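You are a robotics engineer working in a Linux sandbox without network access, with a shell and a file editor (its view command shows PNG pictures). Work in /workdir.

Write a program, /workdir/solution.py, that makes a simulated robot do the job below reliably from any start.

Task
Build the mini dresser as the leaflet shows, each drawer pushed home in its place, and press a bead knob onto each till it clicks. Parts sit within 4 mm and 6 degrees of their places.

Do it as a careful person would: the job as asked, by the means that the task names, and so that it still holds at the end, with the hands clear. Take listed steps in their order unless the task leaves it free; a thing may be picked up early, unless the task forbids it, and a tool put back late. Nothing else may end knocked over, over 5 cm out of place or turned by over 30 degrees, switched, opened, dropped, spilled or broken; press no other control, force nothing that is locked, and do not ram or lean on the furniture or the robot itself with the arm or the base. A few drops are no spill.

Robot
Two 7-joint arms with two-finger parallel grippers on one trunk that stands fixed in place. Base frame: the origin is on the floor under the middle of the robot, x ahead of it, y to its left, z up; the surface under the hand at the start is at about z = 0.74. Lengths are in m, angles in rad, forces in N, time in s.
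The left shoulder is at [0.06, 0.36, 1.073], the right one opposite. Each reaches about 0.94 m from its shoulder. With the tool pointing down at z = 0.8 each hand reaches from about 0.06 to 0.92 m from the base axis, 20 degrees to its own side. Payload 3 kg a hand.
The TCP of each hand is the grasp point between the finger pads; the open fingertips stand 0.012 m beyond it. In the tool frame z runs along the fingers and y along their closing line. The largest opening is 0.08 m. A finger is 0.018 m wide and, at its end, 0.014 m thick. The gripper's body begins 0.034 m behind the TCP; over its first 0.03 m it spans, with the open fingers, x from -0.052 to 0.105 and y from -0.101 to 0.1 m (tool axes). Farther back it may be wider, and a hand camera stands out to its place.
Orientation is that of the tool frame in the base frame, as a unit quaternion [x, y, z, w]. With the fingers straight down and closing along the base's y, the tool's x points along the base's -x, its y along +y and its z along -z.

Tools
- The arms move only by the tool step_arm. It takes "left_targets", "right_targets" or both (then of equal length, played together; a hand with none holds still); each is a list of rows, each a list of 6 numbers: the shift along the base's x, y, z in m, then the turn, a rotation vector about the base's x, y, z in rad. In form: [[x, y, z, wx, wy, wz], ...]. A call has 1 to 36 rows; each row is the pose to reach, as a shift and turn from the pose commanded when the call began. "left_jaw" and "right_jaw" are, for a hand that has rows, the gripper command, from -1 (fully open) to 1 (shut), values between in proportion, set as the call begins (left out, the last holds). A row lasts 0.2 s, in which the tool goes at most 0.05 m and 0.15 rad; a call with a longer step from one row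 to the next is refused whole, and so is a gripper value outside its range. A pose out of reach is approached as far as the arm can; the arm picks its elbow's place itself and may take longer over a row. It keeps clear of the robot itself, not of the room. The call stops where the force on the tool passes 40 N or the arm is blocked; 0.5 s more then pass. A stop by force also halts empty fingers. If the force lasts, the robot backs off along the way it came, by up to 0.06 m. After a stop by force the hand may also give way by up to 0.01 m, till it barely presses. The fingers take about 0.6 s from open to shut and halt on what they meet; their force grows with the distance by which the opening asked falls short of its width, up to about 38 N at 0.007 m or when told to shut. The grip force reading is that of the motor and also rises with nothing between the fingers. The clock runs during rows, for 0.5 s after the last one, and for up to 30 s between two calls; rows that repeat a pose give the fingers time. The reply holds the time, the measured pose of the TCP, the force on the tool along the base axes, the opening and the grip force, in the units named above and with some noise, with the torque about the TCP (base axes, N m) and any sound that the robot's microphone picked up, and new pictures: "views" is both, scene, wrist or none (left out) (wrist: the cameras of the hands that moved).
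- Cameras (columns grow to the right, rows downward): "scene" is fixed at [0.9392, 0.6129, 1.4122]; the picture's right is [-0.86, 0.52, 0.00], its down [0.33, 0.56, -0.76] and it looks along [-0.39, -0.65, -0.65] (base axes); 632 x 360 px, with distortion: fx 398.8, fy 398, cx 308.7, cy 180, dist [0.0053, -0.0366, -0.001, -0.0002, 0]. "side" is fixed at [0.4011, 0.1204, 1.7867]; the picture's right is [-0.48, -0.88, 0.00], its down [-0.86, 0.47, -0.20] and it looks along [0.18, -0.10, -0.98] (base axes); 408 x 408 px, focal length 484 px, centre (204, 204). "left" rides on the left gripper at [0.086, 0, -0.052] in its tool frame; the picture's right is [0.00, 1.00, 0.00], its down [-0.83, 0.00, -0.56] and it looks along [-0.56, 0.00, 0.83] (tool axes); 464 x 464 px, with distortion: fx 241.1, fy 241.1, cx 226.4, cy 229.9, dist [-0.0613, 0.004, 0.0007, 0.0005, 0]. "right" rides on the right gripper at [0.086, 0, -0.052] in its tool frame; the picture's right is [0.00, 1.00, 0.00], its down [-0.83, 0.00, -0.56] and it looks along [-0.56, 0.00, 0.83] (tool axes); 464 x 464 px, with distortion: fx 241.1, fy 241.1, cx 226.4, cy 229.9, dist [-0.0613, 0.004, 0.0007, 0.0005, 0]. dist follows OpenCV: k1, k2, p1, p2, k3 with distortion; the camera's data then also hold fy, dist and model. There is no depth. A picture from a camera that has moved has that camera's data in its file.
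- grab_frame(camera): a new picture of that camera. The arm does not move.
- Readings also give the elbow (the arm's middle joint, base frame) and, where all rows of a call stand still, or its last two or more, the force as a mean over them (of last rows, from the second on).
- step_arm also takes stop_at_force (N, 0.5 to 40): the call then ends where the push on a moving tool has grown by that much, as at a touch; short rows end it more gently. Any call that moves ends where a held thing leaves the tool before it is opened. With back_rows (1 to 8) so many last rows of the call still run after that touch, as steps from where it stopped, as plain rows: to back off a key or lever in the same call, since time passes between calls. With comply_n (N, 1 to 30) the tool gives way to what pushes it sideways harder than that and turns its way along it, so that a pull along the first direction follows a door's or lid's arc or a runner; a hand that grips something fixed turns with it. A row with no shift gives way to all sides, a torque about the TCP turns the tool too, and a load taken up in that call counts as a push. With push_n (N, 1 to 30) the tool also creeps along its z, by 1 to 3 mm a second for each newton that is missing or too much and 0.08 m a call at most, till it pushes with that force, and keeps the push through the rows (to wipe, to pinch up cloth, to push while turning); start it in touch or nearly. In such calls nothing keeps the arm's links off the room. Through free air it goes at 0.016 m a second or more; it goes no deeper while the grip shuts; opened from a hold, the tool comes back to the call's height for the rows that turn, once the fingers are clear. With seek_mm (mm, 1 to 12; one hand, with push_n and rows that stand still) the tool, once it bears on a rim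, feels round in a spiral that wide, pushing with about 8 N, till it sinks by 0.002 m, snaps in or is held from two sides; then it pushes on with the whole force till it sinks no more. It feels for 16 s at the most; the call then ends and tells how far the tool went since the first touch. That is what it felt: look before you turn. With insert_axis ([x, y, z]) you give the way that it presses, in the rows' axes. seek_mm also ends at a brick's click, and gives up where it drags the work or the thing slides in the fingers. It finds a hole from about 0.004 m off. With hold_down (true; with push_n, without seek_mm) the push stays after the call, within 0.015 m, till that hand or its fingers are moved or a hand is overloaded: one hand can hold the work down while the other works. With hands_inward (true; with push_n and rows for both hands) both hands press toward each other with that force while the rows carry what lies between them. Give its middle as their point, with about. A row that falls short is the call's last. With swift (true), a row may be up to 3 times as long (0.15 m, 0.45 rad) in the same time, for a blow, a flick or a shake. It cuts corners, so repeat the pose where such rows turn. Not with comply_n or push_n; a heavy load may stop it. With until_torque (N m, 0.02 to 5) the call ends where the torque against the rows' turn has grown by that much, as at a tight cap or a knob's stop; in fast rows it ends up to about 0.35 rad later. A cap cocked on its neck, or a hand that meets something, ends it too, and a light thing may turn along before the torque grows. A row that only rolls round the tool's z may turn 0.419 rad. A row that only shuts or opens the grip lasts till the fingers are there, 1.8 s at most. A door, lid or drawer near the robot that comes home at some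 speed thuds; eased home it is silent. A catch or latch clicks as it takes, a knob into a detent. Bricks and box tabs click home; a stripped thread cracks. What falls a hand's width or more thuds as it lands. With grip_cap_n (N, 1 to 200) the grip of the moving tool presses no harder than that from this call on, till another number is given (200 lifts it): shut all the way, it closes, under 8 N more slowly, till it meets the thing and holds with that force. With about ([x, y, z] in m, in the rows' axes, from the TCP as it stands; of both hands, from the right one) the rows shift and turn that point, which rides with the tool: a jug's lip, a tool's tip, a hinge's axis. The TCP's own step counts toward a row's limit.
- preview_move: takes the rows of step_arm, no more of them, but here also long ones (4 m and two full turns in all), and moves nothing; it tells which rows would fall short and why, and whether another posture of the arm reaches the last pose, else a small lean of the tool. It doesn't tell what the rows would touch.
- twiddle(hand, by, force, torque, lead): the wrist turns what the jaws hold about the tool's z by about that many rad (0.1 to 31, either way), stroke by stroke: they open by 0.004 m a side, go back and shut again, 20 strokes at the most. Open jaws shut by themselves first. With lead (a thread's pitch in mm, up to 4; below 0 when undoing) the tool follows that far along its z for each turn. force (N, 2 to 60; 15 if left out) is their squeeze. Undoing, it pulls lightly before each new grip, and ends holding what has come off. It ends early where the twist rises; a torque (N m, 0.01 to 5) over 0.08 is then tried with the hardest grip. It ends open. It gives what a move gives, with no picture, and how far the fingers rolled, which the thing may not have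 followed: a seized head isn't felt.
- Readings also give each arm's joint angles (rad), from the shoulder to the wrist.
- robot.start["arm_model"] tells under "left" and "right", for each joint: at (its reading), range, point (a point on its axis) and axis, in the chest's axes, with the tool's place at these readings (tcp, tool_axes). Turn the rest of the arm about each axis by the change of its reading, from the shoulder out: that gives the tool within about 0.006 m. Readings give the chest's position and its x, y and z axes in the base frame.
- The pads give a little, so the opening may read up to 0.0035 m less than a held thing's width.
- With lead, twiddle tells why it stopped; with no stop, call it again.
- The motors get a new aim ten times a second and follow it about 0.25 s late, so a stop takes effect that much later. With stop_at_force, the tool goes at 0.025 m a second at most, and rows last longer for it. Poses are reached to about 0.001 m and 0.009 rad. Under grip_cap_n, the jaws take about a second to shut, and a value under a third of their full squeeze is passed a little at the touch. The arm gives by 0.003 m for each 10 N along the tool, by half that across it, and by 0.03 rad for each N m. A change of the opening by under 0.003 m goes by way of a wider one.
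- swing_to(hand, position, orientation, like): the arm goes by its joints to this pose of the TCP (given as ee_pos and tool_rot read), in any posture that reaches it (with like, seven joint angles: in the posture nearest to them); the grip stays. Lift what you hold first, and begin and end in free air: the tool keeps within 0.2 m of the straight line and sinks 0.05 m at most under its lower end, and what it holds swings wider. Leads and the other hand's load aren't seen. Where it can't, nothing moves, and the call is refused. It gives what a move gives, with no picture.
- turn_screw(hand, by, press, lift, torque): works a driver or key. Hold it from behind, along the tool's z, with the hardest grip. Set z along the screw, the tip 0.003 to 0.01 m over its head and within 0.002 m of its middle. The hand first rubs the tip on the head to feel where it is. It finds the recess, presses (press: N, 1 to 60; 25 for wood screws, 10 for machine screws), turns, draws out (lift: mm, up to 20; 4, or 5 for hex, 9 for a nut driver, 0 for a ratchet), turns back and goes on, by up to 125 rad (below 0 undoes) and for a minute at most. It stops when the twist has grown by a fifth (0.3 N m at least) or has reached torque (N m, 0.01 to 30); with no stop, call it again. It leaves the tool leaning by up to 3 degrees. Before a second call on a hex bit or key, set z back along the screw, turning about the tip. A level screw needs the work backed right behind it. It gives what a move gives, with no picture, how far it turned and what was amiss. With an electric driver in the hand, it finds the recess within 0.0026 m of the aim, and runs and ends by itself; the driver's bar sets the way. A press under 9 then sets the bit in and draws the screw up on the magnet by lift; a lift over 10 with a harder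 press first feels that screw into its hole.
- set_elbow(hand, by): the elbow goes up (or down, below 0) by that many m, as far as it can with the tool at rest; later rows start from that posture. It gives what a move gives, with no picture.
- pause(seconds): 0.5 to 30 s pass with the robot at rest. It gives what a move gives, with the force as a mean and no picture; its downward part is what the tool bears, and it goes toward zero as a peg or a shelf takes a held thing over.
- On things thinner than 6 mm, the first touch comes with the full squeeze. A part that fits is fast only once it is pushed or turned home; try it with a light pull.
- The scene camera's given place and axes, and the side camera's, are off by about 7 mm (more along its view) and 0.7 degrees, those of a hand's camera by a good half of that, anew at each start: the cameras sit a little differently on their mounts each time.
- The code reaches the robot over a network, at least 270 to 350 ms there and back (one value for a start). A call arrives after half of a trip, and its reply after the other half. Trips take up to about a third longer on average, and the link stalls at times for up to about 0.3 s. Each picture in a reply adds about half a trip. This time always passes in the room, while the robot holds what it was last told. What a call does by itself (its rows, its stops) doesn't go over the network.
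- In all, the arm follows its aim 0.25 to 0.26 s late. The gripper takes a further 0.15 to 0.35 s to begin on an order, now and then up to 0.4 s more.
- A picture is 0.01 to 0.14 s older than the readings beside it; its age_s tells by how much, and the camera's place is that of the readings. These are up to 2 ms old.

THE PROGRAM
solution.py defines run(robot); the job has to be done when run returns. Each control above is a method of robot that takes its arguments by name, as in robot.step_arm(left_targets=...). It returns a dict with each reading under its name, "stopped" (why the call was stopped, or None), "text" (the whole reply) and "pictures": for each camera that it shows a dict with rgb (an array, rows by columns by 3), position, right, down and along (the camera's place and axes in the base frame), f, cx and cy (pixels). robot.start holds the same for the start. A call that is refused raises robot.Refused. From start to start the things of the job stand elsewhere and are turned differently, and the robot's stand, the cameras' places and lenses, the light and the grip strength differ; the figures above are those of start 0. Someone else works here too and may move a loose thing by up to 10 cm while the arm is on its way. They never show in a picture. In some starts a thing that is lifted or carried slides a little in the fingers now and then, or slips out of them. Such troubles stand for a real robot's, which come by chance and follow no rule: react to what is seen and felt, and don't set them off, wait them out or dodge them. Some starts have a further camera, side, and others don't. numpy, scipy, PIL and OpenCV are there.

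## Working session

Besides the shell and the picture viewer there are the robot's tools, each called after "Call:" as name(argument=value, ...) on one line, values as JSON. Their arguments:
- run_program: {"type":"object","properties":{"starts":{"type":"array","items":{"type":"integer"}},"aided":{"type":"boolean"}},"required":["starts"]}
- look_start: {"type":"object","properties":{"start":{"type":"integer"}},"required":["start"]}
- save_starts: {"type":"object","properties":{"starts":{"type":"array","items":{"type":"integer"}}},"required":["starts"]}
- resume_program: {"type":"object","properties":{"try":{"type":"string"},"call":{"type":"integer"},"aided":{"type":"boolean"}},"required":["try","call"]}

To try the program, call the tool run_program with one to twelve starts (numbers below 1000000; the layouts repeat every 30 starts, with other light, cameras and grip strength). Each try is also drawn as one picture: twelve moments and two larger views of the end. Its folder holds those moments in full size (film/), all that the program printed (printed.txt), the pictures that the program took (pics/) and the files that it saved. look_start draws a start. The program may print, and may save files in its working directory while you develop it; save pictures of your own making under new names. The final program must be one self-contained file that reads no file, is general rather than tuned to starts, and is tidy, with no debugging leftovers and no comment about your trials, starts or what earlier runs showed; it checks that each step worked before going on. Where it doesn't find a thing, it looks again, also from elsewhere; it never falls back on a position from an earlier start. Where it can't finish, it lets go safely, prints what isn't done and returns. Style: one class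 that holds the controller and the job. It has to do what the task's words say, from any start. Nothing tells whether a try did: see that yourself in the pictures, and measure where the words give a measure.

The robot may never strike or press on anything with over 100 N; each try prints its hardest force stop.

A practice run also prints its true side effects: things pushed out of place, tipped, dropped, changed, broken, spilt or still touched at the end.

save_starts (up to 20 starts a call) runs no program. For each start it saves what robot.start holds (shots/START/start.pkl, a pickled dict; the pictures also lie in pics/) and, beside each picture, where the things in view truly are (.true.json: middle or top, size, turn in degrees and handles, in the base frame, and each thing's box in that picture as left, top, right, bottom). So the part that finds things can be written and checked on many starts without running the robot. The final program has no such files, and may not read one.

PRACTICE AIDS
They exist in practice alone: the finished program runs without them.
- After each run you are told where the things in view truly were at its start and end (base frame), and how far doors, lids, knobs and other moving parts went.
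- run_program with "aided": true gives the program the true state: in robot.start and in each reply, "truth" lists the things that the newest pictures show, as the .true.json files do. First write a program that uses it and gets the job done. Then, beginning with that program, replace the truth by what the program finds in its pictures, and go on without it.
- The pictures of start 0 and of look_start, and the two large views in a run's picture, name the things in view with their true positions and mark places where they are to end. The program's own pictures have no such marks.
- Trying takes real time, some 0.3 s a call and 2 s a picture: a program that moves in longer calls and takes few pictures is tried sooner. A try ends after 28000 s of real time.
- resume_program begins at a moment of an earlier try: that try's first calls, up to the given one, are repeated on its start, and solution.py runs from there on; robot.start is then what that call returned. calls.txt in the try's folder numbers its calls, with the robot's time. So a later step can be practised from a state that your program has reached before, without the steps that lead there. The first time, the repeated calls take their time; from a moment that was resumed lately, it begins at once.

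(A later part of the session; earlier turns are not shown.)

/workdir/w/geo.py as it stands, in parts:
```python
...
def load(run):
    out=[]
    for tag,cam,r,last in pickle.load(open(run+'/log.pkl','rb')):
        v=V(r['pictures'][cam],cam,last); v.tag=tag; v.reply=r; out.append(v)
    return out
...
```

```bash
cd /workdir; for s in 2 6; do echo "== $s"; grep -v "TOUCH$" runs/011_start$s/printed.txt | grep -B7 -A4 "left the tool" | sed 's/ F \[[^]]*\]//' | awk '{ $1=$1; print }' | cut -c1-170 ; done; for s in 0 1 2 3 4 6; do grep -E "^ {6}(dra|kno|top)" runs/011_start$s/printed.txt | grep -E " -(15|24|33)[0-9] " | head -3| awk '{ $1=$1; print }' | cut -c1-170; echo; done
```

```text
== 2
in 310.9 [-0.0635 -0.0313 0.7928] w 0.0 [-1.48 -0.84 2.16 2.13 -1.96 -0.09 -0.12]
home 325.3 [-0.0595 -0.0303 0.7904] w 0.0079 [-1.51 -0.83 2.18 2.12 -2.01 -0.08 -0.1 ]
pan [ 42 1 809] -90/0 | top [ 1 0 875] -89/3 | dra [ -6 30 787] -90/90
dra [ -6 30 787] -90/90 | dra [ 8 -155 769] -90/90 | dra [-117 -155 769] -90/90 | dra [ 8 -245 769] -90/90
grip 338.6 [-0.1174 -0.1555 0.7733] w 0.0517 [ 0.44 0.37 0.13 2.57 -0.19 0.21 0.74]
dra [ -6 30 787] -90/90 | dra [-161 0 769] -90/90
grip 361.1 [-1.949e-01 6.000e-04 7.717e-01] w 0.0534 [-1.14 -0.73 2.14 2.44 -2.05 0.06 0.13]
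l 365.1 [-0.1435 0.0309 0.8407] [-1.5 0.7 -0.8] [ 0.1 -0.1 -0.2] w 0.0001 stopped in row 2 (left hand): the held thing left the tool
dra [ -6 30 787] -90/90 | dra [-124 31 769] -89/90
in 369.8 [-0.0627 0.0302 0.8417] w 0.0001 [-1.49 -0.59 2.1 2.29 -2.21 -0.01 -0.1 ]
home 385.2 [-0.0597 0.0309 0.8394] w 0.0079 [-1.53 -0.58 2.14 2.29 -2.22 0.01 -0.1 ]
pan [ 42 1 809] -90/0 | top [ 1 0 875] -89/3 | dra [ -6 30 787] -90/90 | dra [-124 31 769] -89/90
== 6
grip 373.4 [-1.951e-01 4.000e-04 7.734e-01] w 0.0 [ 0.65 0.41 -0. 2.45 -2.19 0.49 -0.36]
dra [ 8 53 787] -87/90 | dra [-135 -34 769] -70/90
in 382.3 [-0.0619 0.0313 0.8416] w 0.0 [ 0.55 0.41 -0.17 2.2 -2.09 0.22 -0.7 ]
home 397.5 [-0.0597 0.0295 0.8395] w 0.0081 [ 0.55 0.42 -0.16 2.19 -2.08 0.23 -0.7 ]
pan [ 58 24 809] -88/0 | top [ 8 29 879] -83/0 | dra [ 8 53 787] -87/90 | dra [-135 -34 769] -70/90
dra [ 8 53 787] -87/90 | dra [-175 139 769] -90/90 | dra [-135 -34 769] -70/90 | dra [ 31 -235 769] -85/90
grip 410.6 [ 0.0077 -0.2449 0.7733] w 0.0554 [ 0.33 0.68 0.01 1.92 -0.01 0.54 0.35]
r 414.5 [-0.1602 -0.2458 0.8401] [-0.2 -0.8 0.1] [ 0.1 -0.3 -0.1] w 0.0001 stopped in row 5 (right hand): the held thing left the tool
dra [ 8 53 787] -87/90 | dra [-123 -66 769] -47/90
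grip 437.2 [-0.1946 -0.0008 0.773 ] w 0.0 [ 0.57 0.41 0.07 2.45 -2.18 0.52 -0.39]
dra [ 8 53 787] -87/90 | dra [-123 -66 769] -47/90
in 446.1 [-0.0645 -0.0307 0.8413] w 0.0 [ 0.53 0.44 -0.04 2.15 -1.86 0.31 -0.86]
dra [-117 -245 769] -90/90 | dra [ 8 -155 769] -90/90 | dra [-117 -155 769] -90/90 | dra [ 8 -245 769] -90/90
dra [ -7 30 787] -90/90 | dra [ 8 -155 769] -90/90 | dra [-117 -155 769] -90/90 | dra [ 8 -245 769] -90/90
dra [ -7 30 787] -90/90 | dra [ 34 -171 769] -87/90 | dra [-117 -155 769] -90/90 | dra [ 8 -245 769] -90/90

dra [-117 -245 769] -90/90 | dra [ 8 -155 769] -90/90 | dra [-117 -155 769] -90/90 | dra [ 8 -245 769] -90/90
dra [ -9 30 787] -90/90 | dra [ 8 -155 769] -90/90 | dra [-117 -155 769] -90/90 | dra [ 8 -245 769] -90/90
dra [ -9 31 787] -90/90 | dra [ 8 -155 769] -90/90 | dra [-117 -155 769] -90/90 | dra [ 8 -245 769] -90/90

dra [-117 -245 769] -90/90 | dra [ 8 -155 769] -90/90 | dra [-117 -155 769] -90/90 | dra [ 8 -245 769] -90/90
dra [ -6 30 787] -90/90 | dra [ 8 -155 769] -90/90 | dra [-117 -155 769] -90/90 | dra [ 8 -245 769] -90/90
dra [ -6 30 787] -90/90 | dra [ 8 -155 769] -90/90 | dra [-117 -155 769] -90/90 | dra [ 8 -245 769] -90/90

dra [-117 -245 769] -90/90 | dra [ 8 -155 769] -90/90 | dra [-117 -155 769] -90/90 | dra [ 8 -245 769] -90/90
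dra [ -7 30 787] -91/90 | dra [ 8 -155 769] -90/90 | dra [-117 -155 769] -90/90 | dra [ 8 -245 769] -90/90
dra [ -7 31 787] -91/90 | dra [ 8 -155 769] -90/90 | dra [-117 -155 769] -90/90 | dra [ 8 -245 769] -90/90

dra [-117 -245 769] -90/90 | dra [ 8 -155 769] -90/90 | dra [-117 -155 769] -90/90 | dra [ 8 -245 769] -90/90
dra [ -6 30 787] -90/90 | dra [ 8 -155 769] -90/90 | dra [-117 -155 769] -90/90 | dra [ 8 -245 769] -90/90
dra [ -6 30 787] -90/90 | dra [ 8 -155 769] -90/90 | dra [-117 -155 769] -90/90 | dra [ 8 -245 769] -90/90

dra [-117 -245 769] -90/90 | dra [ 8 -155 769] -90/90 | dra [-117 -155 769] -90/90 | dra [ 8 -245 769] -90/90
dra [ -6 30 787] -90/90 | dra [ 8 -155 769] -90/90 | dra [-117 -155 769] -90/90 | dra [ 8 -245 769] -90/90
```

```bash
cd /workdir; ls; ls w; cat w/head.py; cat w/proto.py
```

```text
pics
runs
shots
solution.py
start0
w
a.png
b.png
c.png
cal.py
col.py
cor0.pkl
geo.py
head.py
ik.py
k1.py
k2.py
m0.png
m1.png
m1.py
m2.png
m2.py
mont.py
proto.py
proto1.py
proto2.py
proto3.py
proto4.py
up.py
import numpy as np, pickle
from scipy.spatial.transform import Rotation as Rot
def RV(v): return Rot.from_rotvec(v).as_matrix()
DOWN=np.diag([-1.,1,-1])
def ori(yaw=0,tilt=0,roll=0):
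    """tool down, turned by yaw about z, then tipped forward (+x) by tilt; degrees"""
    return RV([np.radians(roll),0,0])@RV([0,-np.radians(tilt),0])@RV([0,0,np.radians(yaw)])@DOWN
class X:
    def __init__(s,robot):
        s.r=robot; s.last=robot.start; s.cmd={}; s.log=[]; s.loud=False; s.O=np.zeros(3)
        for h in('left','right'): s.sync(h)
    def pose(s,h): return np.array(s.last[h+'_ee_pos']),Rot.from_quat(s.last[h+'_tool_rot']).as_matrix()
    def sync(s,h): s.cmd[h]=s.pose(h)
    def move(s,h,p=None,R=None,step=0.04,turn=0.13,jaw=None,hold=0,**kw):
        p0,R0=s.pose(h)
        p=p0 if p is None else np.array(p,float); R=R0 if R is None else R
        w=Rot.from_matrix(R@R0.T).as_rotvec(); d=p-p0
        n=max(1,int(np.ceil(max(np.linalg.norm(d)/step,np.linalg.norm(w)/turn))))
        if n+hold>36:
            s.move(h,p0+d/2,RV(w/2)@R0,step,turn,jaw)
            return s.move(h,p,R,step,turn,None,hold,**kw)
        rows=[list(np.r_[d,w]*min(1,(i+1)/n)) for i in range(n+hold)]
        a={h+'_targets':[[float(x) for x in r] for r in rows]}
        if jaw is not None: a[h+'_jaw']=float(jaw)
        s.last=s.r.step_arm(**a,**kw)
        s.cmd[h]=(p,R)
        s.say(h,p,R)
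        return s.last
    def say(s,h,p,R):
        q,Q=s.pose(h)
        e=s.extra().replace('the force on the tool changed by as much as was asked','TOUCH').split('; the commanded')[0]
        if s.loud or e: print(' ',h[0],s.last['time_s'],(q-s.O).round(4),((q-p)*1e3).round(1),np.degrees(Rot.from_matrix(Q@R.T).as_rotvec()).round(1),'F',s.last[h+'_wrist_force'],'w',s.last[h+'_gripper_width'],e)
    def note(s,h,t):
        print(t,s.last['time_s'],(s.pose(h)[0]-s.O).round(4),'F',s.last[h+'_wrist_force'],'w',s.last[h+'_gripper_width'],np.round(s.last[h+'_joint angles'],2))
    def truth(s,r,*names):
        for t in r.get('truth') or []:
            if any(n in t['name'] for n in names): print('   T',t['name'],(np.array(t['centre'])-s.O).round(3),t['yaw'],t['tilt'])
    def fine(s,h,p,R,n=1,tp=0.0008,tr=0.008,**kw):
        s.move(h,p,R,hold=1,**kw)
        for i in range(n):
            q,Q=s.pose(h)
            if np.linalg.norm(q-p)<tp and Rot.from_matrix(Q@R.T).magnitude()<tr: break
            s.move(h,p,R,hold=1)
    def rel(s,h,d,**kw):
        p,R=s.pose(h); return s.move(h,p+d,R,**kw)
    def swing(s,h,p,R,like=None):
        a={} if like is None else {'like':[float(v) for v in like]}
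        s.last=s.r.swing_to(hand=h,position=[float(v) for v in p],orientation=[float(v) for v in Rot.from_matrix(R).as_quat()],**a)
        s.say(h,np.array(p),R)
    def extra(s):
        return ' | '.join(l for l in s.last['text'].split('\n') if not l.startswith(('left_','right_','chest','time_s','left joints','right joints','stops so far')))
    def snap(s,cam,tag=''):
        r=s.r.grab_frame(camera=cam)
        s.log.append((tag,cam,r,dict(s.last)))
        return r
    def save(s,name='log.pkl'): pickle.dump(s.log,open(name,'wb'))
    def aim(s,h,target,dist,R,**kw):
        along=R@np.array([-.562,0,.827]); cam=np.array(target)-dist*along
        return s.move(h,cam-R@np.array([.086,0,-.052]),R,**kw)
Z=np.array([0,0,1.]); EX=np.array([1.,0,0]); EY=np.array([0,1.,0])
L='left'; Rr='right'
F40=ori(-179.9,40); LIKE=[0.3,0.6,0.4,2.1,-1.8,0.6,-0.9]
def run(robot):
    x=X(robot); T=robot.start['truth']
    b=[t for t in T if 'wide' in t['name']][0]; x.O=np.array([b['centre'][0]+0.065,b['centre'][1]-0.19,0]); print('O',x.O)
    x.top=[t for t in T if 'dresser top' in t['name']][0]
    try: go(x,x.O)
    finally: x.save()
def st(x,*n,cam='scene',near=True):
    r=x.r.grab_frame(camera=cam) if cam=='scene' else x.snap(cam,'st'); out=[]
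    for t in r['truth']:
        c=np.array(t['centre'])-x.O
        if any(k in t['name'] for k in n) and (abs(c[1])<0.1 or not near): out.append('%s %s %d/%d'%(t['name'].split()[-1][:3],(c*1e3).round().astype(int),t['yaw'],t['tilt']))
    print('     ',' | '.join(out))
def panel(x,src,dst,R):
    x.move(L,np.r_[src[:2],0.93],R,jaw=0.35)
    x.move(L,src+0.035*Z,R)
    x.fine(L,src,R)
    x.move(L,jaw=1,hold=3); x.note(L,'grip')
    x.rel(L,0.02*Z,step=0.01)
    x.move(L,src+0.14*Z,R)
    x.move(L,np.r_[dst[:2],src[2]+0.14],R)
    x.move(L,np.r_[dst[:2],src[2]+0.05],R)
    x.fine(L,np.r_[dst[:2],src[2]+0.022],R); st(x,'panel',cam=L)
    x.rel(L,-0.025*Z,step=0.003,stop_at_force=6); x.note(L,'down')
    x.move(L,jaw=0.35,hold=3)
    x.rel(L,0.07*Z); st(x,'panel',cam=L)
def shelf(x,src,y,R):
    O=x.O
    x.move(L,np.r_[src[:2],0.92],R,jaw=-1)
    x.move(L,src+0.03*Z,R)
    x.fine(L,src,R)
    x.move(L,jaw=1,hold=4); x.note(L,'grip')
    x.move(L,np.r_[src[:2],0.93],R)
    z=src[2]+0.053+0.003
    x.move(L,O+[-0.145,y,0.93],R)
    x.fine(L,O+[-0.132,y,z],R); st(x,'shelf',cam=L)
    x.move(L,O+[-0.065,y,z],R,step=0.005,stop_at_force=6)
    x.move(L,O+[-0.065,y,z-0.002],R); x.note(L,'set')
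    x.move(L,jaw=-0.7,hold=3)
    x.move(L,O+[-0.095,y,z],R)
    R=ori(0,22)
    x.fine(L,O+[-0.09,y,0.820],R,jaw=0.75)
    x.move(L,O+[-0.062,y,0.820],R,step=0.005)
    x.move(L,O+[-0.0585,y,0.820],R,step=0.002); x.note(L,'home')
    x.move(L,O+[-0.11,y,0.84],R); st(x,'shelf','wide',cam=L)
    x.move(L,O+[-0.13,y,0.93],R)
def top(x,O):
    src=np.r_[x.top['centre'][:2],0.774]; a=(x.top['yaw']+90+180)%360-180
    fin=0 if -200<a<60 else -179.9
    a=(a+fin+200)%360-200
    x.move(L,src+0.19*Z,ori(a/2),jaw=-0.7); R=ori(a)
    x.move(L,src+0.19*Z,R); st(x,'top',cam=L,near=False); x.move(L,src+0.04*Z,R); x.fine(L,src,R)
    x.move(L,jaw=1,hold=4); x.note(L,'grip')
    x.move(L,src+0.16*Z,R); x.move(L,src+0.16*Z,ori((a+fin)/2)); R=ori(fin); x.move(L,src+0.16*Z,R)
    x.move(L,O+[0,0,0.92],R); x.fine(L,O+[0,0,0.897],R); st(x,'panel','top',cam=L)
    x.rel(L,-0.016*Z,step=0.0015,stop_at_force=4); x.note(L,'down')
    x.move(L,jaw=-0.5,hold=3); x.rel(L,0.05*Z); st(x,'top','wide')
    x.move(L,O+[-0.15,0.1,0.98],ori(-60))
def stage(x,O,src,dst,jaw):
    R=ori(0)
    x.move(Rr,np.r_[src[:2],0.87],R,jaw=jaw); st(x,'drawer' if jaw<0 else 'bead',cam=Rr,near=False); x.move(Rr,src+0.02*Z,R); x.move(Rr,src+0.004*Z,R,step=0.01); x.move(Rr,src,R)
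    x.move(Rr,jaw=1,hold=4); x.note(Rr,'grip')
    x.move(Rr,np.r_[src[:2],0.84],R)
    x.move(Rr,np.r_[dst[0],src[1],0.84],R)
    x.move(Rr,np.r_[dst[:2],0.84],R); x.move(Rr,dst+0.005*Z,R,step=0.02)
    x.rel(Rr,-0.009*Z,step=0.002,stop_at_force=4)
    x.move(Rr,jaw=jaw,hold=3); x.rel(Rr,0.08*Z); st(x,'drawer','bead',cam=Rr)
    x.move(Rr,O+[-0.15,-0.3,0.95],R)
def drawer(x,O,sx,sy,y,z):
    S=O+[-0.16,0,0]
    stage(x,O,O+[sx,sy,0.773],S+[0,0,0.773],-1)
    g=S+[-0.035,0,0.773]
    x.move(L,g+[-0.02,0,0.12],F40,jaw=-1)
    x.move(L,g+[-0.015,0,0.03],F40); x.fine(L,g,F40); x.move(L,jaw=1,hold=4); x.note(L,'grip')
    h=z+0.025+0.0015
    x.move(L,np.r_[g[:2],h],F40)
    x.fine(L,O+[-0.142,y,h],F40); st(x,'drawer',cam=L)
    x.move(L,O+[-0.063,y,h],F40,step=0.005,stop_at_force=6); x.note(L,'in')
    x.move(L,jaw=-0.7,hold=3); x.move(L,O+[-0.088,y,h],F40)
    x.move(L,O+[-0.087,y,z+0.0245],F40,jaw=0.6,hold=3)
    x.fine(L,O+[-0.067,y,z+0.0245],F40,step=0.005)
    x.move(L,jaw=1,hold=3); x.move(L,jaw=0.8,hold=3)
    x.move(L,O+[-0.0595,y,z+0.0245],F40,step=0.001,stop_at_force=2.5); x.note(L,'home')
    x.move(L,O+[-0.13,y,0.87],F40); st(x,'drawer','top','wide',cam=L)
    x.move(L,O+[-0.15,0.2,0.92],F40)
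def bead(x,O,sx,y,z):
    S=O+[-0.16,0,0]
    stage(x,O,O+[sx+0.002,-0.335,0.7625],S+[0.002,0,0.7625],0)
    g=S+[-0.007,0,0.7645]
    x.move(L,g+[-0.03,0,0.08],F40,jaw=0)
    x.move(L,g+[0,0,0.02],F40); x.move(L,g+[0,0,0.003],F40,step=0.01); x.move(L,g,F40); x.move(L,jaw=1,hold=4); x.note(L,'grip')
    h=z+0.021+0.008
    x.move(L,np.r_[g[:2],h],F40)
    x.move(L,O+[-0.085,y,h],F40)
    x.fine(L,O+[-0.072,y,h],F40); st(x,'bead',cam=L)
    x.move(L,O+[-0.063,y,h],F40,step=0.002,stop_at_force=2.5)
    for i in range(8):
        x.last=x.r.step_arm(left_targets=[[0.001,0,0,0,0,0]]*4)
        F=x.last['left_wrist_force']; e=x.extra()
        print('   ',((x.pose(L)[0]-x.O)*1e3).round(1),F,e[:100])
        if F[0]<-7 or 'snap' in e: break
    st(x,'top','wide','plinth','bead')
    x.move(L,jaw=0.3,hold=3); x.move(L,O+[-0.12,y,h+0.01],F40); st(x,'top','bead',cam=L)
    x.move(L,O+[-0.15,0.2,0.92],F40)
def go(x,O):
    x.move(Rr,O+[-0.15,-0.35,1.0])
    x.move(L,O+[-0.065,0.22,1.0],ori(45))
    panel(x,O+[-0.065,0.22,0.844],O+[0.0415,0.03,0],ori(90,0,-20))
    x.move(L,O+[0.0,0.1,1.0],ori(45))
    R=ori(0,20)
    for ys,yd in((0.143,-0.0605),(0.19,0),(0.237,0.0605)):
        panel(x,O+[0.015,ys,0.844],O+[-0.015,yd,0],R)
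    t=6 if O[0]<0.56 else 12
    x.move(L,O+[-0.13,0.1,0.95],ori(0,t))
    shelf(x,O+[-0.11-0.0375,0.335,0.7635],-0.03025,ori(0,t))
    shelf(x,O+[0.015-0.0375,0.335,0.7635],0.03025,ori(0,15))
    top(x,O)
    x.swing(L,O+[-0.17,0.15,0.98],F40,LIKE)
    x.move(L,O+[-0.15,0.2,0.92],F40)
    drawer(x,O,-0.117,-0.245,0.03025,0.766)
    drawer(x,O,0.008,-0.155,-0.03025,0.766)
    drawer(x,O,-0.117,-0.155,0.03025,0.815)
    drawer(x,O,0.008,-0.245,-0.03025,0.815)
    for sx,y,z in((-0.153,0.03025,0.766),(-0.093,-0.03025,0.766),(-0.033,0.03025,0.815),(0.027,-0.03025,0.815)): bead(x,O,sx,y,z)
```

```bash
cd /workdir; cat w/geo.py; cat w/cal.py; cat w/ik.py; cat w/mont.py
```

```text
import numpy as np, cv2, pickle
from scipy.spatial.transform import Rotation as Rot
from scipy.optimize import least_squares
from scipy.ndimage import map_coordinates
def RV(v): return Rot.from_rotvec(v).as_matrix()
class V:
    def __init__(s,pic,name,state=None):
        s.name=name; s.rgb=pic['rgb']; s.p=np.array(pic['position'])
        M=np.array([pic['right'],pic['down'],pic['along']]).T; u,_,vt=np.linalg.svd(M); s.R=u@vt
        s.f=np.array([pic['f'],pic.get('fy',pic['f'])]); s.c=np.array([pic['cx'],pic['cy']]); s.d=np.array(pic.get('dist',np.zeros(5)),float)
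        s.state=state; s.cor=np.zeros(6)
        s.img=cv2.GaussianBlur(s.rgb.astype(np.float32),(0,0),0.6)
    def frame(s,cor=None):
        cor=s.cor if cor is None else cor
        return s.p+s.R@cor[:3], s.R@RV(cor[3:])
    def proj(s,P,cor=None):
        p,R=s.frame(cor); q=(np.asarray(P)-p)@R; x=q[...,0]/q[...,2]; y=q[...,1]/q[...,2]
        k1,k2,p1,p2,k3=s.d; r=x*x+y*y; g=1+r*(k1+r*(k2+r*k3))
        return np.stack([x*g+2*p1*x*y+p2*(r+2*x*x),y*g+p1*(r+2*y*y)+2*p2*x*y],-1)*s.f+s.c
    def ray(s,uv):
        K=np.array([[s.f[0],0,s.c[0]],[0,s.f[1],s.c[1]],[0,0,1]])
        n=cv2.undistortPointsIter(np.asarray(uv,float).reshape(-1,1,2),K,s.d,None,None,(3,30,1e-9)).reshape(-1,2)
        p,R=s.frame(); return p,np.c_[n,np.ones(len(n))]@R.T
    def ortho(s,o,a,b,ra,rb,res=0.0002):
        A,B=np.meshgrid(np.arange(ra[0],ra[1],res),np.arange(rb[0],rb[1],res))
        uv=s.proj(np.array(o)+A[...,None]*np.array(a)+B[...,None]*np.array(b)).astype(np.float32)
        return cv2.remap(s.rgb,uv[...,0],uv[...,1],cv2.INTER_CUBIC)
def load(run):
    out=[]
    for tag,cam,r,last in pickle.load(open(run+'/log.pkl','rb')):
        v=V(r['pictures'][cam],cam,last); v.tag=tag; v.reply=r; out.append(v)
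    return out
def grid(im,ra,rb,res,step=0.01):
    im=im.copy()
    for a in np.arange(np.ceil(ra[0]/step)*step,ra[1],step):
        u=int(round((a-ra[0])/res)); im[::6,u:u+1]=(255,255,255); cv2.putText(im,'%d'%round(a*1e3),(u+1,10),0,0.35,(255,0,0),1)
    for b in np.arange(np.ceil(rb[0]/step)*step,rb[1],step):
        u=int(round((b-rb[0])/res)); im[u:u+1,::6]=(255,255,255); cv2.putText(im,'%d'%round(b*1e3),(1,u-1),0,0.35,(255,0,0),1)
    return im
def save(n,im): cv2.imwrite(n,np.ascontiguousarray(im[...,::-1]))
def edge(v,P,T,rng):
    uv=v.proj(P); t=v.proj(P+T*1e-3)-uv; t/=np.linalg.norm(t,axis=1)[:,None]; n=np.c_[-t[:,1],t[:,0]]
    k=np.arange(-rng-1,rng+1.01,0.5)
    S=uv[:,None,None]+k[None,:,None,None]*n[:,None,None]+np.array([-1.5,0,1.5])[None,None,:,None]*t[:,None,None]
    I=np.stack([map_coordinates(v.img[...,c],[S[...,1],S[...,0]],order=3,mode='nearest',prefilter=False) for c in range(3)],-1).mean(2)
    g=np.linalg.norm(I[:,2:]-I[:,:-2],axis=-1); kk=k[1:-1]
    j=np.clip(g.argmax(1),1,len(kk)-2); i=np.arange(len(P)); a,b,c=g[i,j-1],g[i,j],g[i,j+1]
    off=kk[j]+0.5*np.clip(0.5*(a-c)/(a-2*b+c-1e-9),-1,1)
    H,W=v.rgb.shape[:2]; ok=(b>4)&(b>=a)&(b>=c)&(uv[:,0]>4)&(uv[:,0]<W-4)&(uv[:,1]>4)&(uv[:,1]<H-4)
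    return uv+off[:,None]*n,n,ok
from geo import *
vs=load('../runs/004_start0'); cal=[v for v in vs if v.tag=='cal']
print(vs[0].reply.keys(), repr(vs[0].reply['text'][:300]))
O=np.array([0.685,-0.005,0.766])
c=np.array([[-.053,-.076],[.053,-.076],[.053,.076],[-.053,.076]])
P=[];T=[]
for i in range(4):
    a,b=c[i],c[(i+1)%4]
    for t in np.linspace(.05,.95,25): P.append([*(a+t*(b-a)),0]); T.append([*(b-a)/np.linalg.norm(b-a),0])
P=np.array(P);T=np.array(T)
cor={}
for h in('right','left'):
    vv=[v for v in cal if v.name==h]; x=np.zeros(9)
    W=lambda x:O+[x[6],x[7],0]+P@RV([0,0,x[8]]).T
    for rng in(9,6,3,2,1.5):
        for v in vv: v.cor=x[:6]
        E=[edge(v,W(x),T,rng) for v in vv]
        f=lambda x:np.concatenate([((v.proj(W(x),x[:6])-e[0])*e[1]).sum(1)[e[2]] for v,e in zip(vv,E)])
        x=least_squares(f,x,loss='cauchy',f_scale=max(.3,rng/4),x_scale=1e-3).x; r=f(x)
        print(h,(x[[0,1,2,6,7]]*1e3).round(2),np.degrees(x[[3,4,5,8]]).round(3),np.median(abs(r)).round(3),len(r))
    for v,e in zip(vv,E):
        r=((v.proj(W(x),x[:6])-e[0])*e[1]).sum(1); print('  ',[round(float(np.median(r[i*25:i*25+25])),2) for i in range(4)])
    cor[h]=x[:6]
pickle.dump(cor,open('cor0.pkl','wb'))
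for v in vs: v.cor=cor[v.name]
ra,rb=(-.09,.09),(-.065,.065)
save('a.png',np.vstack([np.hstack([grid(cal[i].ortho(O,[0,-1,0],[-1,0,0],ra,rb),ra,rb,2e-4) for i in k]) for k in((1,4),(6,7))]))
import numpy as np,pickle
from scipy.spatial.transform import Rotation as Rot
from head import ori,RV
D=pickle.load(open('../shots/0/start.pkl','rb')); AM=D['arm_model']; CH=np.array(D['chest position'])
def fk(h,q):
    m=AM[h]; R=np.eye(3); t=np.zeros(3); pts=[];ax=[]
    for i in range(7):
        p=R@m['point'][i]+t; a=R@m['axis'][i]; pts.append(p+CH); ax.append(a)
        Q=RV(a/np.linalg.norm(a)*(q[i]-m['at'][i])); R=Q@R; t=Q@(t-p)+p
    return R@m['tcp']+t+CH,R@np.array(m['tool_axes']).T,np.array(pts),np.array(ax)
def ik(h,p,R,q=None,n=25):
    m=AM[h]; q=np.array(m['at']) if q is None else q.copy(); lo,hi=np.array(m['range']).T
    p0,R0,_,_=fk(h,q); w=Rot.from_matrix(R@R0.T).as_rotvec()
    for k in range(n+15):
        f=min(1,(k+1)/n); tp=p0+(p-p0)*f; tR=RV(w*f)@R0
        for it in range(2):
            x,X,pts,ax=fk(h,q); J=np.r_[np.cross(ax,x-pts).T,ax.T*.3]
            e=np.r_[tp-x,Rot.from_matrix(tR@X.T).as_rotvec()*.3]
            Ji=J.T@np.linalg.inv(J@J.T+1e-4*np.eye(6))
            g=-0.05*(q-np.array([0,0,0,q[3],0,q[5],q[6]]))*np.array([0,0,1,0,0,0,0])+0.02*(1/np.maximum(q-lo,.05)**2-1/np.maximum(hi-q,.05)**2)*.1
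            q=np.clip(q+Ji@e+(np.eye(7)-Ji@J)@np.clip(g,-.05,.05),lo,hi)
    x,X,pts,ax=fk(h,q)
    return q,np.linalg.norm(x-p),pts,np.minimum(q-lo,hi-q)
if __name__=='__main__':
  for name,h,off,yaw,tilt,roll in[('wide ins','left',(.0415,.03,.86),90,0,-20),('wide ins','left',(.0415,.03,.86),-90,0,-20),('wide high','left',(.0415,.03,.97),90,0,-20),('wide pick','left',(-.065,.22,.85),90,0,-20),('wide pick','left',(-.065,.22,.85),-90,0,-15),
     ('upr ins','left',(-.015,-.06,.86),0,20,0),('upr high','left',(-.015,-.06,.99),0,20,0),('upr pick','left',(.015,.237,.85),0,20,0),
     ('shelf pick','left',(-.145,.335,.765),-179,40,0),('shelf ins','left',(-.055,-.03,.82),-179,40,0),('shelf pre','left',(-.14,.03,.82),-179,40,0),
     ('drawer pick','right',(-.14,-.245,.78),179,36,0),('drawer ins','right',(-.06,.03,.8),179,36,0),('bead pick','right',(-.155,-.335,.764),179,50,0),('bead ins','right',(-.055,.03,.79),179,50,0),('bead ins','right',(-.1,-.03,.79),179,50,0)]:
    print(name,h,yaw,tilt,roll)
    for O in[(.535,-.055),(.535,.095),(.735,-.055),(.735,.095)]:
        p=np.array(off)+[*O,0]
        q,_,_,_=ik(h,p+[-.05,0,.05],ori(yaw/2))
        q,_,_,_=ik(h,p+[-.05,0,.05],ori(yaw),q)
        q,e,pts,mg=ik(h,p,ori(yaw,tilt,roll),q)
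        print('   ',O,'err %.4f'%e,q.round(2),'margin %.2f j%d'%(mg.min(),mg.argmin()+1),'wrist',pts[4].round(3))
import sys,cv2,numpy as np,glob,os
# mont.py out scale cols rot files...
out,s,cols,rot=sys.argv[1],float(sys.argv[2]),int(sys.argv[3]),int(sys.argv[4])
ims=[]
for f in sys.argv[5:]:
    im=cv2.imread(f)
    if rot: im=im[::-1,::-1].copy()
    if ims: im=cv2.resize(im,ims[0].shape[1::-1],interpolation=cv2.INTER_CUBIC)
    else: im=cv2.resize(im,None,fx=s,fy=s,interpolation=cv2.INTER_CUBIC if s>1 else cv2.INTER_AREA)
    cv2.putText(im,os.path.basename(f)[:-4],(4,14),0,0.5,(0,0,255),1); ims.append(im)
while len(ims)%cols: ims.append(np.zeros_like(ims[0]))
cv2.imwrite(out,np.vstack([np.hstack(ims[i:i+cols]) for i in range(0,len(ims),cols)]))
```

```bash
cd /workdir; ls runs; ls runs/011_start0; ls runs/011_start0/pics | head -20; cat start0/pics/000_scene.json; python3 -c "
import json
t=json.load(open('shots/0/pics/000_scene.true.json'))
for x in (t if isinstance(t,list) else t['things']): print(x)
"
```

```text
003_start0
004_start0
005_start5
006_start0
007_start0
008_start0
009_start0
010_start0
011_start0
011_start1
011_start2
011_start3
011_start4
011_start6
calls.txt
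film
film.png
log.pkl
pics
printed.txt
solution.py
000_left.json
000_left.png
000_right.json
000_right.png
000_scene.json
000_scene.png
000_side.json
000_side.png
017_left.json
017_left.png
022_left.json
022_left.png
039_left.json
039_left.png
044_left.json
044_left.png
059_left.json
059_left.png
064_left.json
064_left.png
{"position": [0.9392, 0.6129, 1.4122], "right": [-0.8568, 0.5157, 0.0], "down": [0.3348, 0.5562, -0.7606], "along": [-0.3923, -0.6517, -0.6492], "f": 398.8, "cx": 308.7, "cy": 180.0, "fy": 398.0, "dist": [0.0053, -0.0366, -0.001, -0.0002, 0], "model": "radial", "age_s": 0.088}{'name': 'side panel', 'centre': [0.71, 0.232, 0.805], 'size': [0.08, 0.011, 0.114], 'yaw': 0.0, 'tilt': 0, 'foot_top_z': [0.748, 0.861], 'box': [280, 249, 321, 304]}
{'name': 'middle panel', 'centre': [0.71, 0.185, 0.805], 'size': [0.08, 0.017, 0.114], 'yaw': 0.0, 'tilt': 0, 'foot_top_z': [0.748, 0.861], 'box': [267, 232, 307, 284]}
{'name': 'side panel', 'centre': [0.71, 0.138, 0.805], 'size': [0.08, 0.011, 0.114], 'yaw': -180.0, 'tilt': 0, 'foot_top_z': [0.748, 0.861], 'box': [255, 215, 293, 266]}
{'name': 'wide panel', 'centre': [0.62, 0.185, 0.805], 'size': [0.127, 0.005, 0.114], 'yaw': -90.0, 'tilt': 0, 'foot_top_z': [0.748, 0.861], 'box': [310, 203, 349, 279]}
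{'name': 'card shelf', 'centre': [0.7, 0.33, 0.759], 'size': [0.054, 0.083, 0.005], 'yaw': -90.0, 'tilt': 0, 'foot_top_z': [0.757, 0.762], 'box': [306, 309, 360, 354]}
{'name': 'card shelf', 'centre': [0.575, 0.33, 0.759], 'size': [0.054, 0.083, 0.005], 'yaw': -90.0, 'tilt': 0, 'foot_top_z': [0.757, 0.762], 'box': [363, 279, 414, 320]}
{'name': 'dresser top', 'centre': [0.51, -0.033, 0.761], 'size': [0.152, 0.106, 0.027], 'yaw': -176.0, 'tilt': 0, 'foot_top_z': [0.748, 0.775], 'box': [279, 161, 352, 207]}
{'name': 'card drawer', 'centre': [0.568, -0.25, 0.769], 'size': [0.054, 0.042, 0.091], 'yaw': -90.0, 'tilt': 90, 'foot_top_z': [0.748, 0.79], 'box': [239, 127, 274, 157]}
{'name': 'card drawer', 'centre': [0.693, -0.16, 0.769], 'size': [0.054, 0.042, 0.091], 'yaw': -90.0, 'tilt': 90, 'foot_top_z': [0.748, 0.79], 'box': [208, 157, 248, 191]}
{'name': 'card drawer', 'centre': [0.568, -0.16, 0.769], 'size': [0.054, 0.042, 0.091], 'yaw': -90.0, 'tilt': 90, 'foot_top_z': [0.748, 0.79], 'box': [253, 144, 290, 175]}
{'name': 'card drawer', 'centre': [0.693, -0.25, 0.769], 'size': [0.054, 0.042, 0.091], 'yaw': -90.0, 'tilt': 90, 'foot_top_z': [0.748, 0.79], 'box': [196, 140, 233, 172]}
{'name': 'bead knob', 'centre': [0.712, -0.34, 0.756], 'size': [0.017, 0.017, 0.017], 'yaw': -90.0, 'tilt': 90, 'foot_top_z': [0.748, 0.765], 'box': [194, 141, 202, 148]}
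{'name': 'bead knob', 'centre': [0.652, -0.34, 0.756], 'size': [0.017, 0.017, 0.017], 'yaw': -90.0, 'tilt': 90, 'foot_top_z': [0.748, 0.765], 'box': [214, 135, 222, 143]}
{'name': 'bead knob', 'centre': [0.592, -0.34, 0.756], 'size': [0.017, 0.017, 0.017], 'yaw': -90.0, 'tilt': 90, 'foot_top_z': [0.748, 0.765], 'box': [234, 129, 241, 137]}
{'name': 'bead knob', 'centre': [0.532, -0.34, 0.756], 'size': [0.017, 0.017, 0.017], 'yaw': -90.0, 'tilt': 90, 'foot_top_z': [0.748, 0.765], 'box': [252, 124, 259, 131]}
{'name': 'mini dresser board', 'centre': [0.615, -0.005, 0.75], 'size': [0.8, 0.32, 0.02], 'yaw': -90.0, 'tilt': 0, 'foot_top_z': [0.74, 0.76], 'box': [170, 114, 457, 369]}
```

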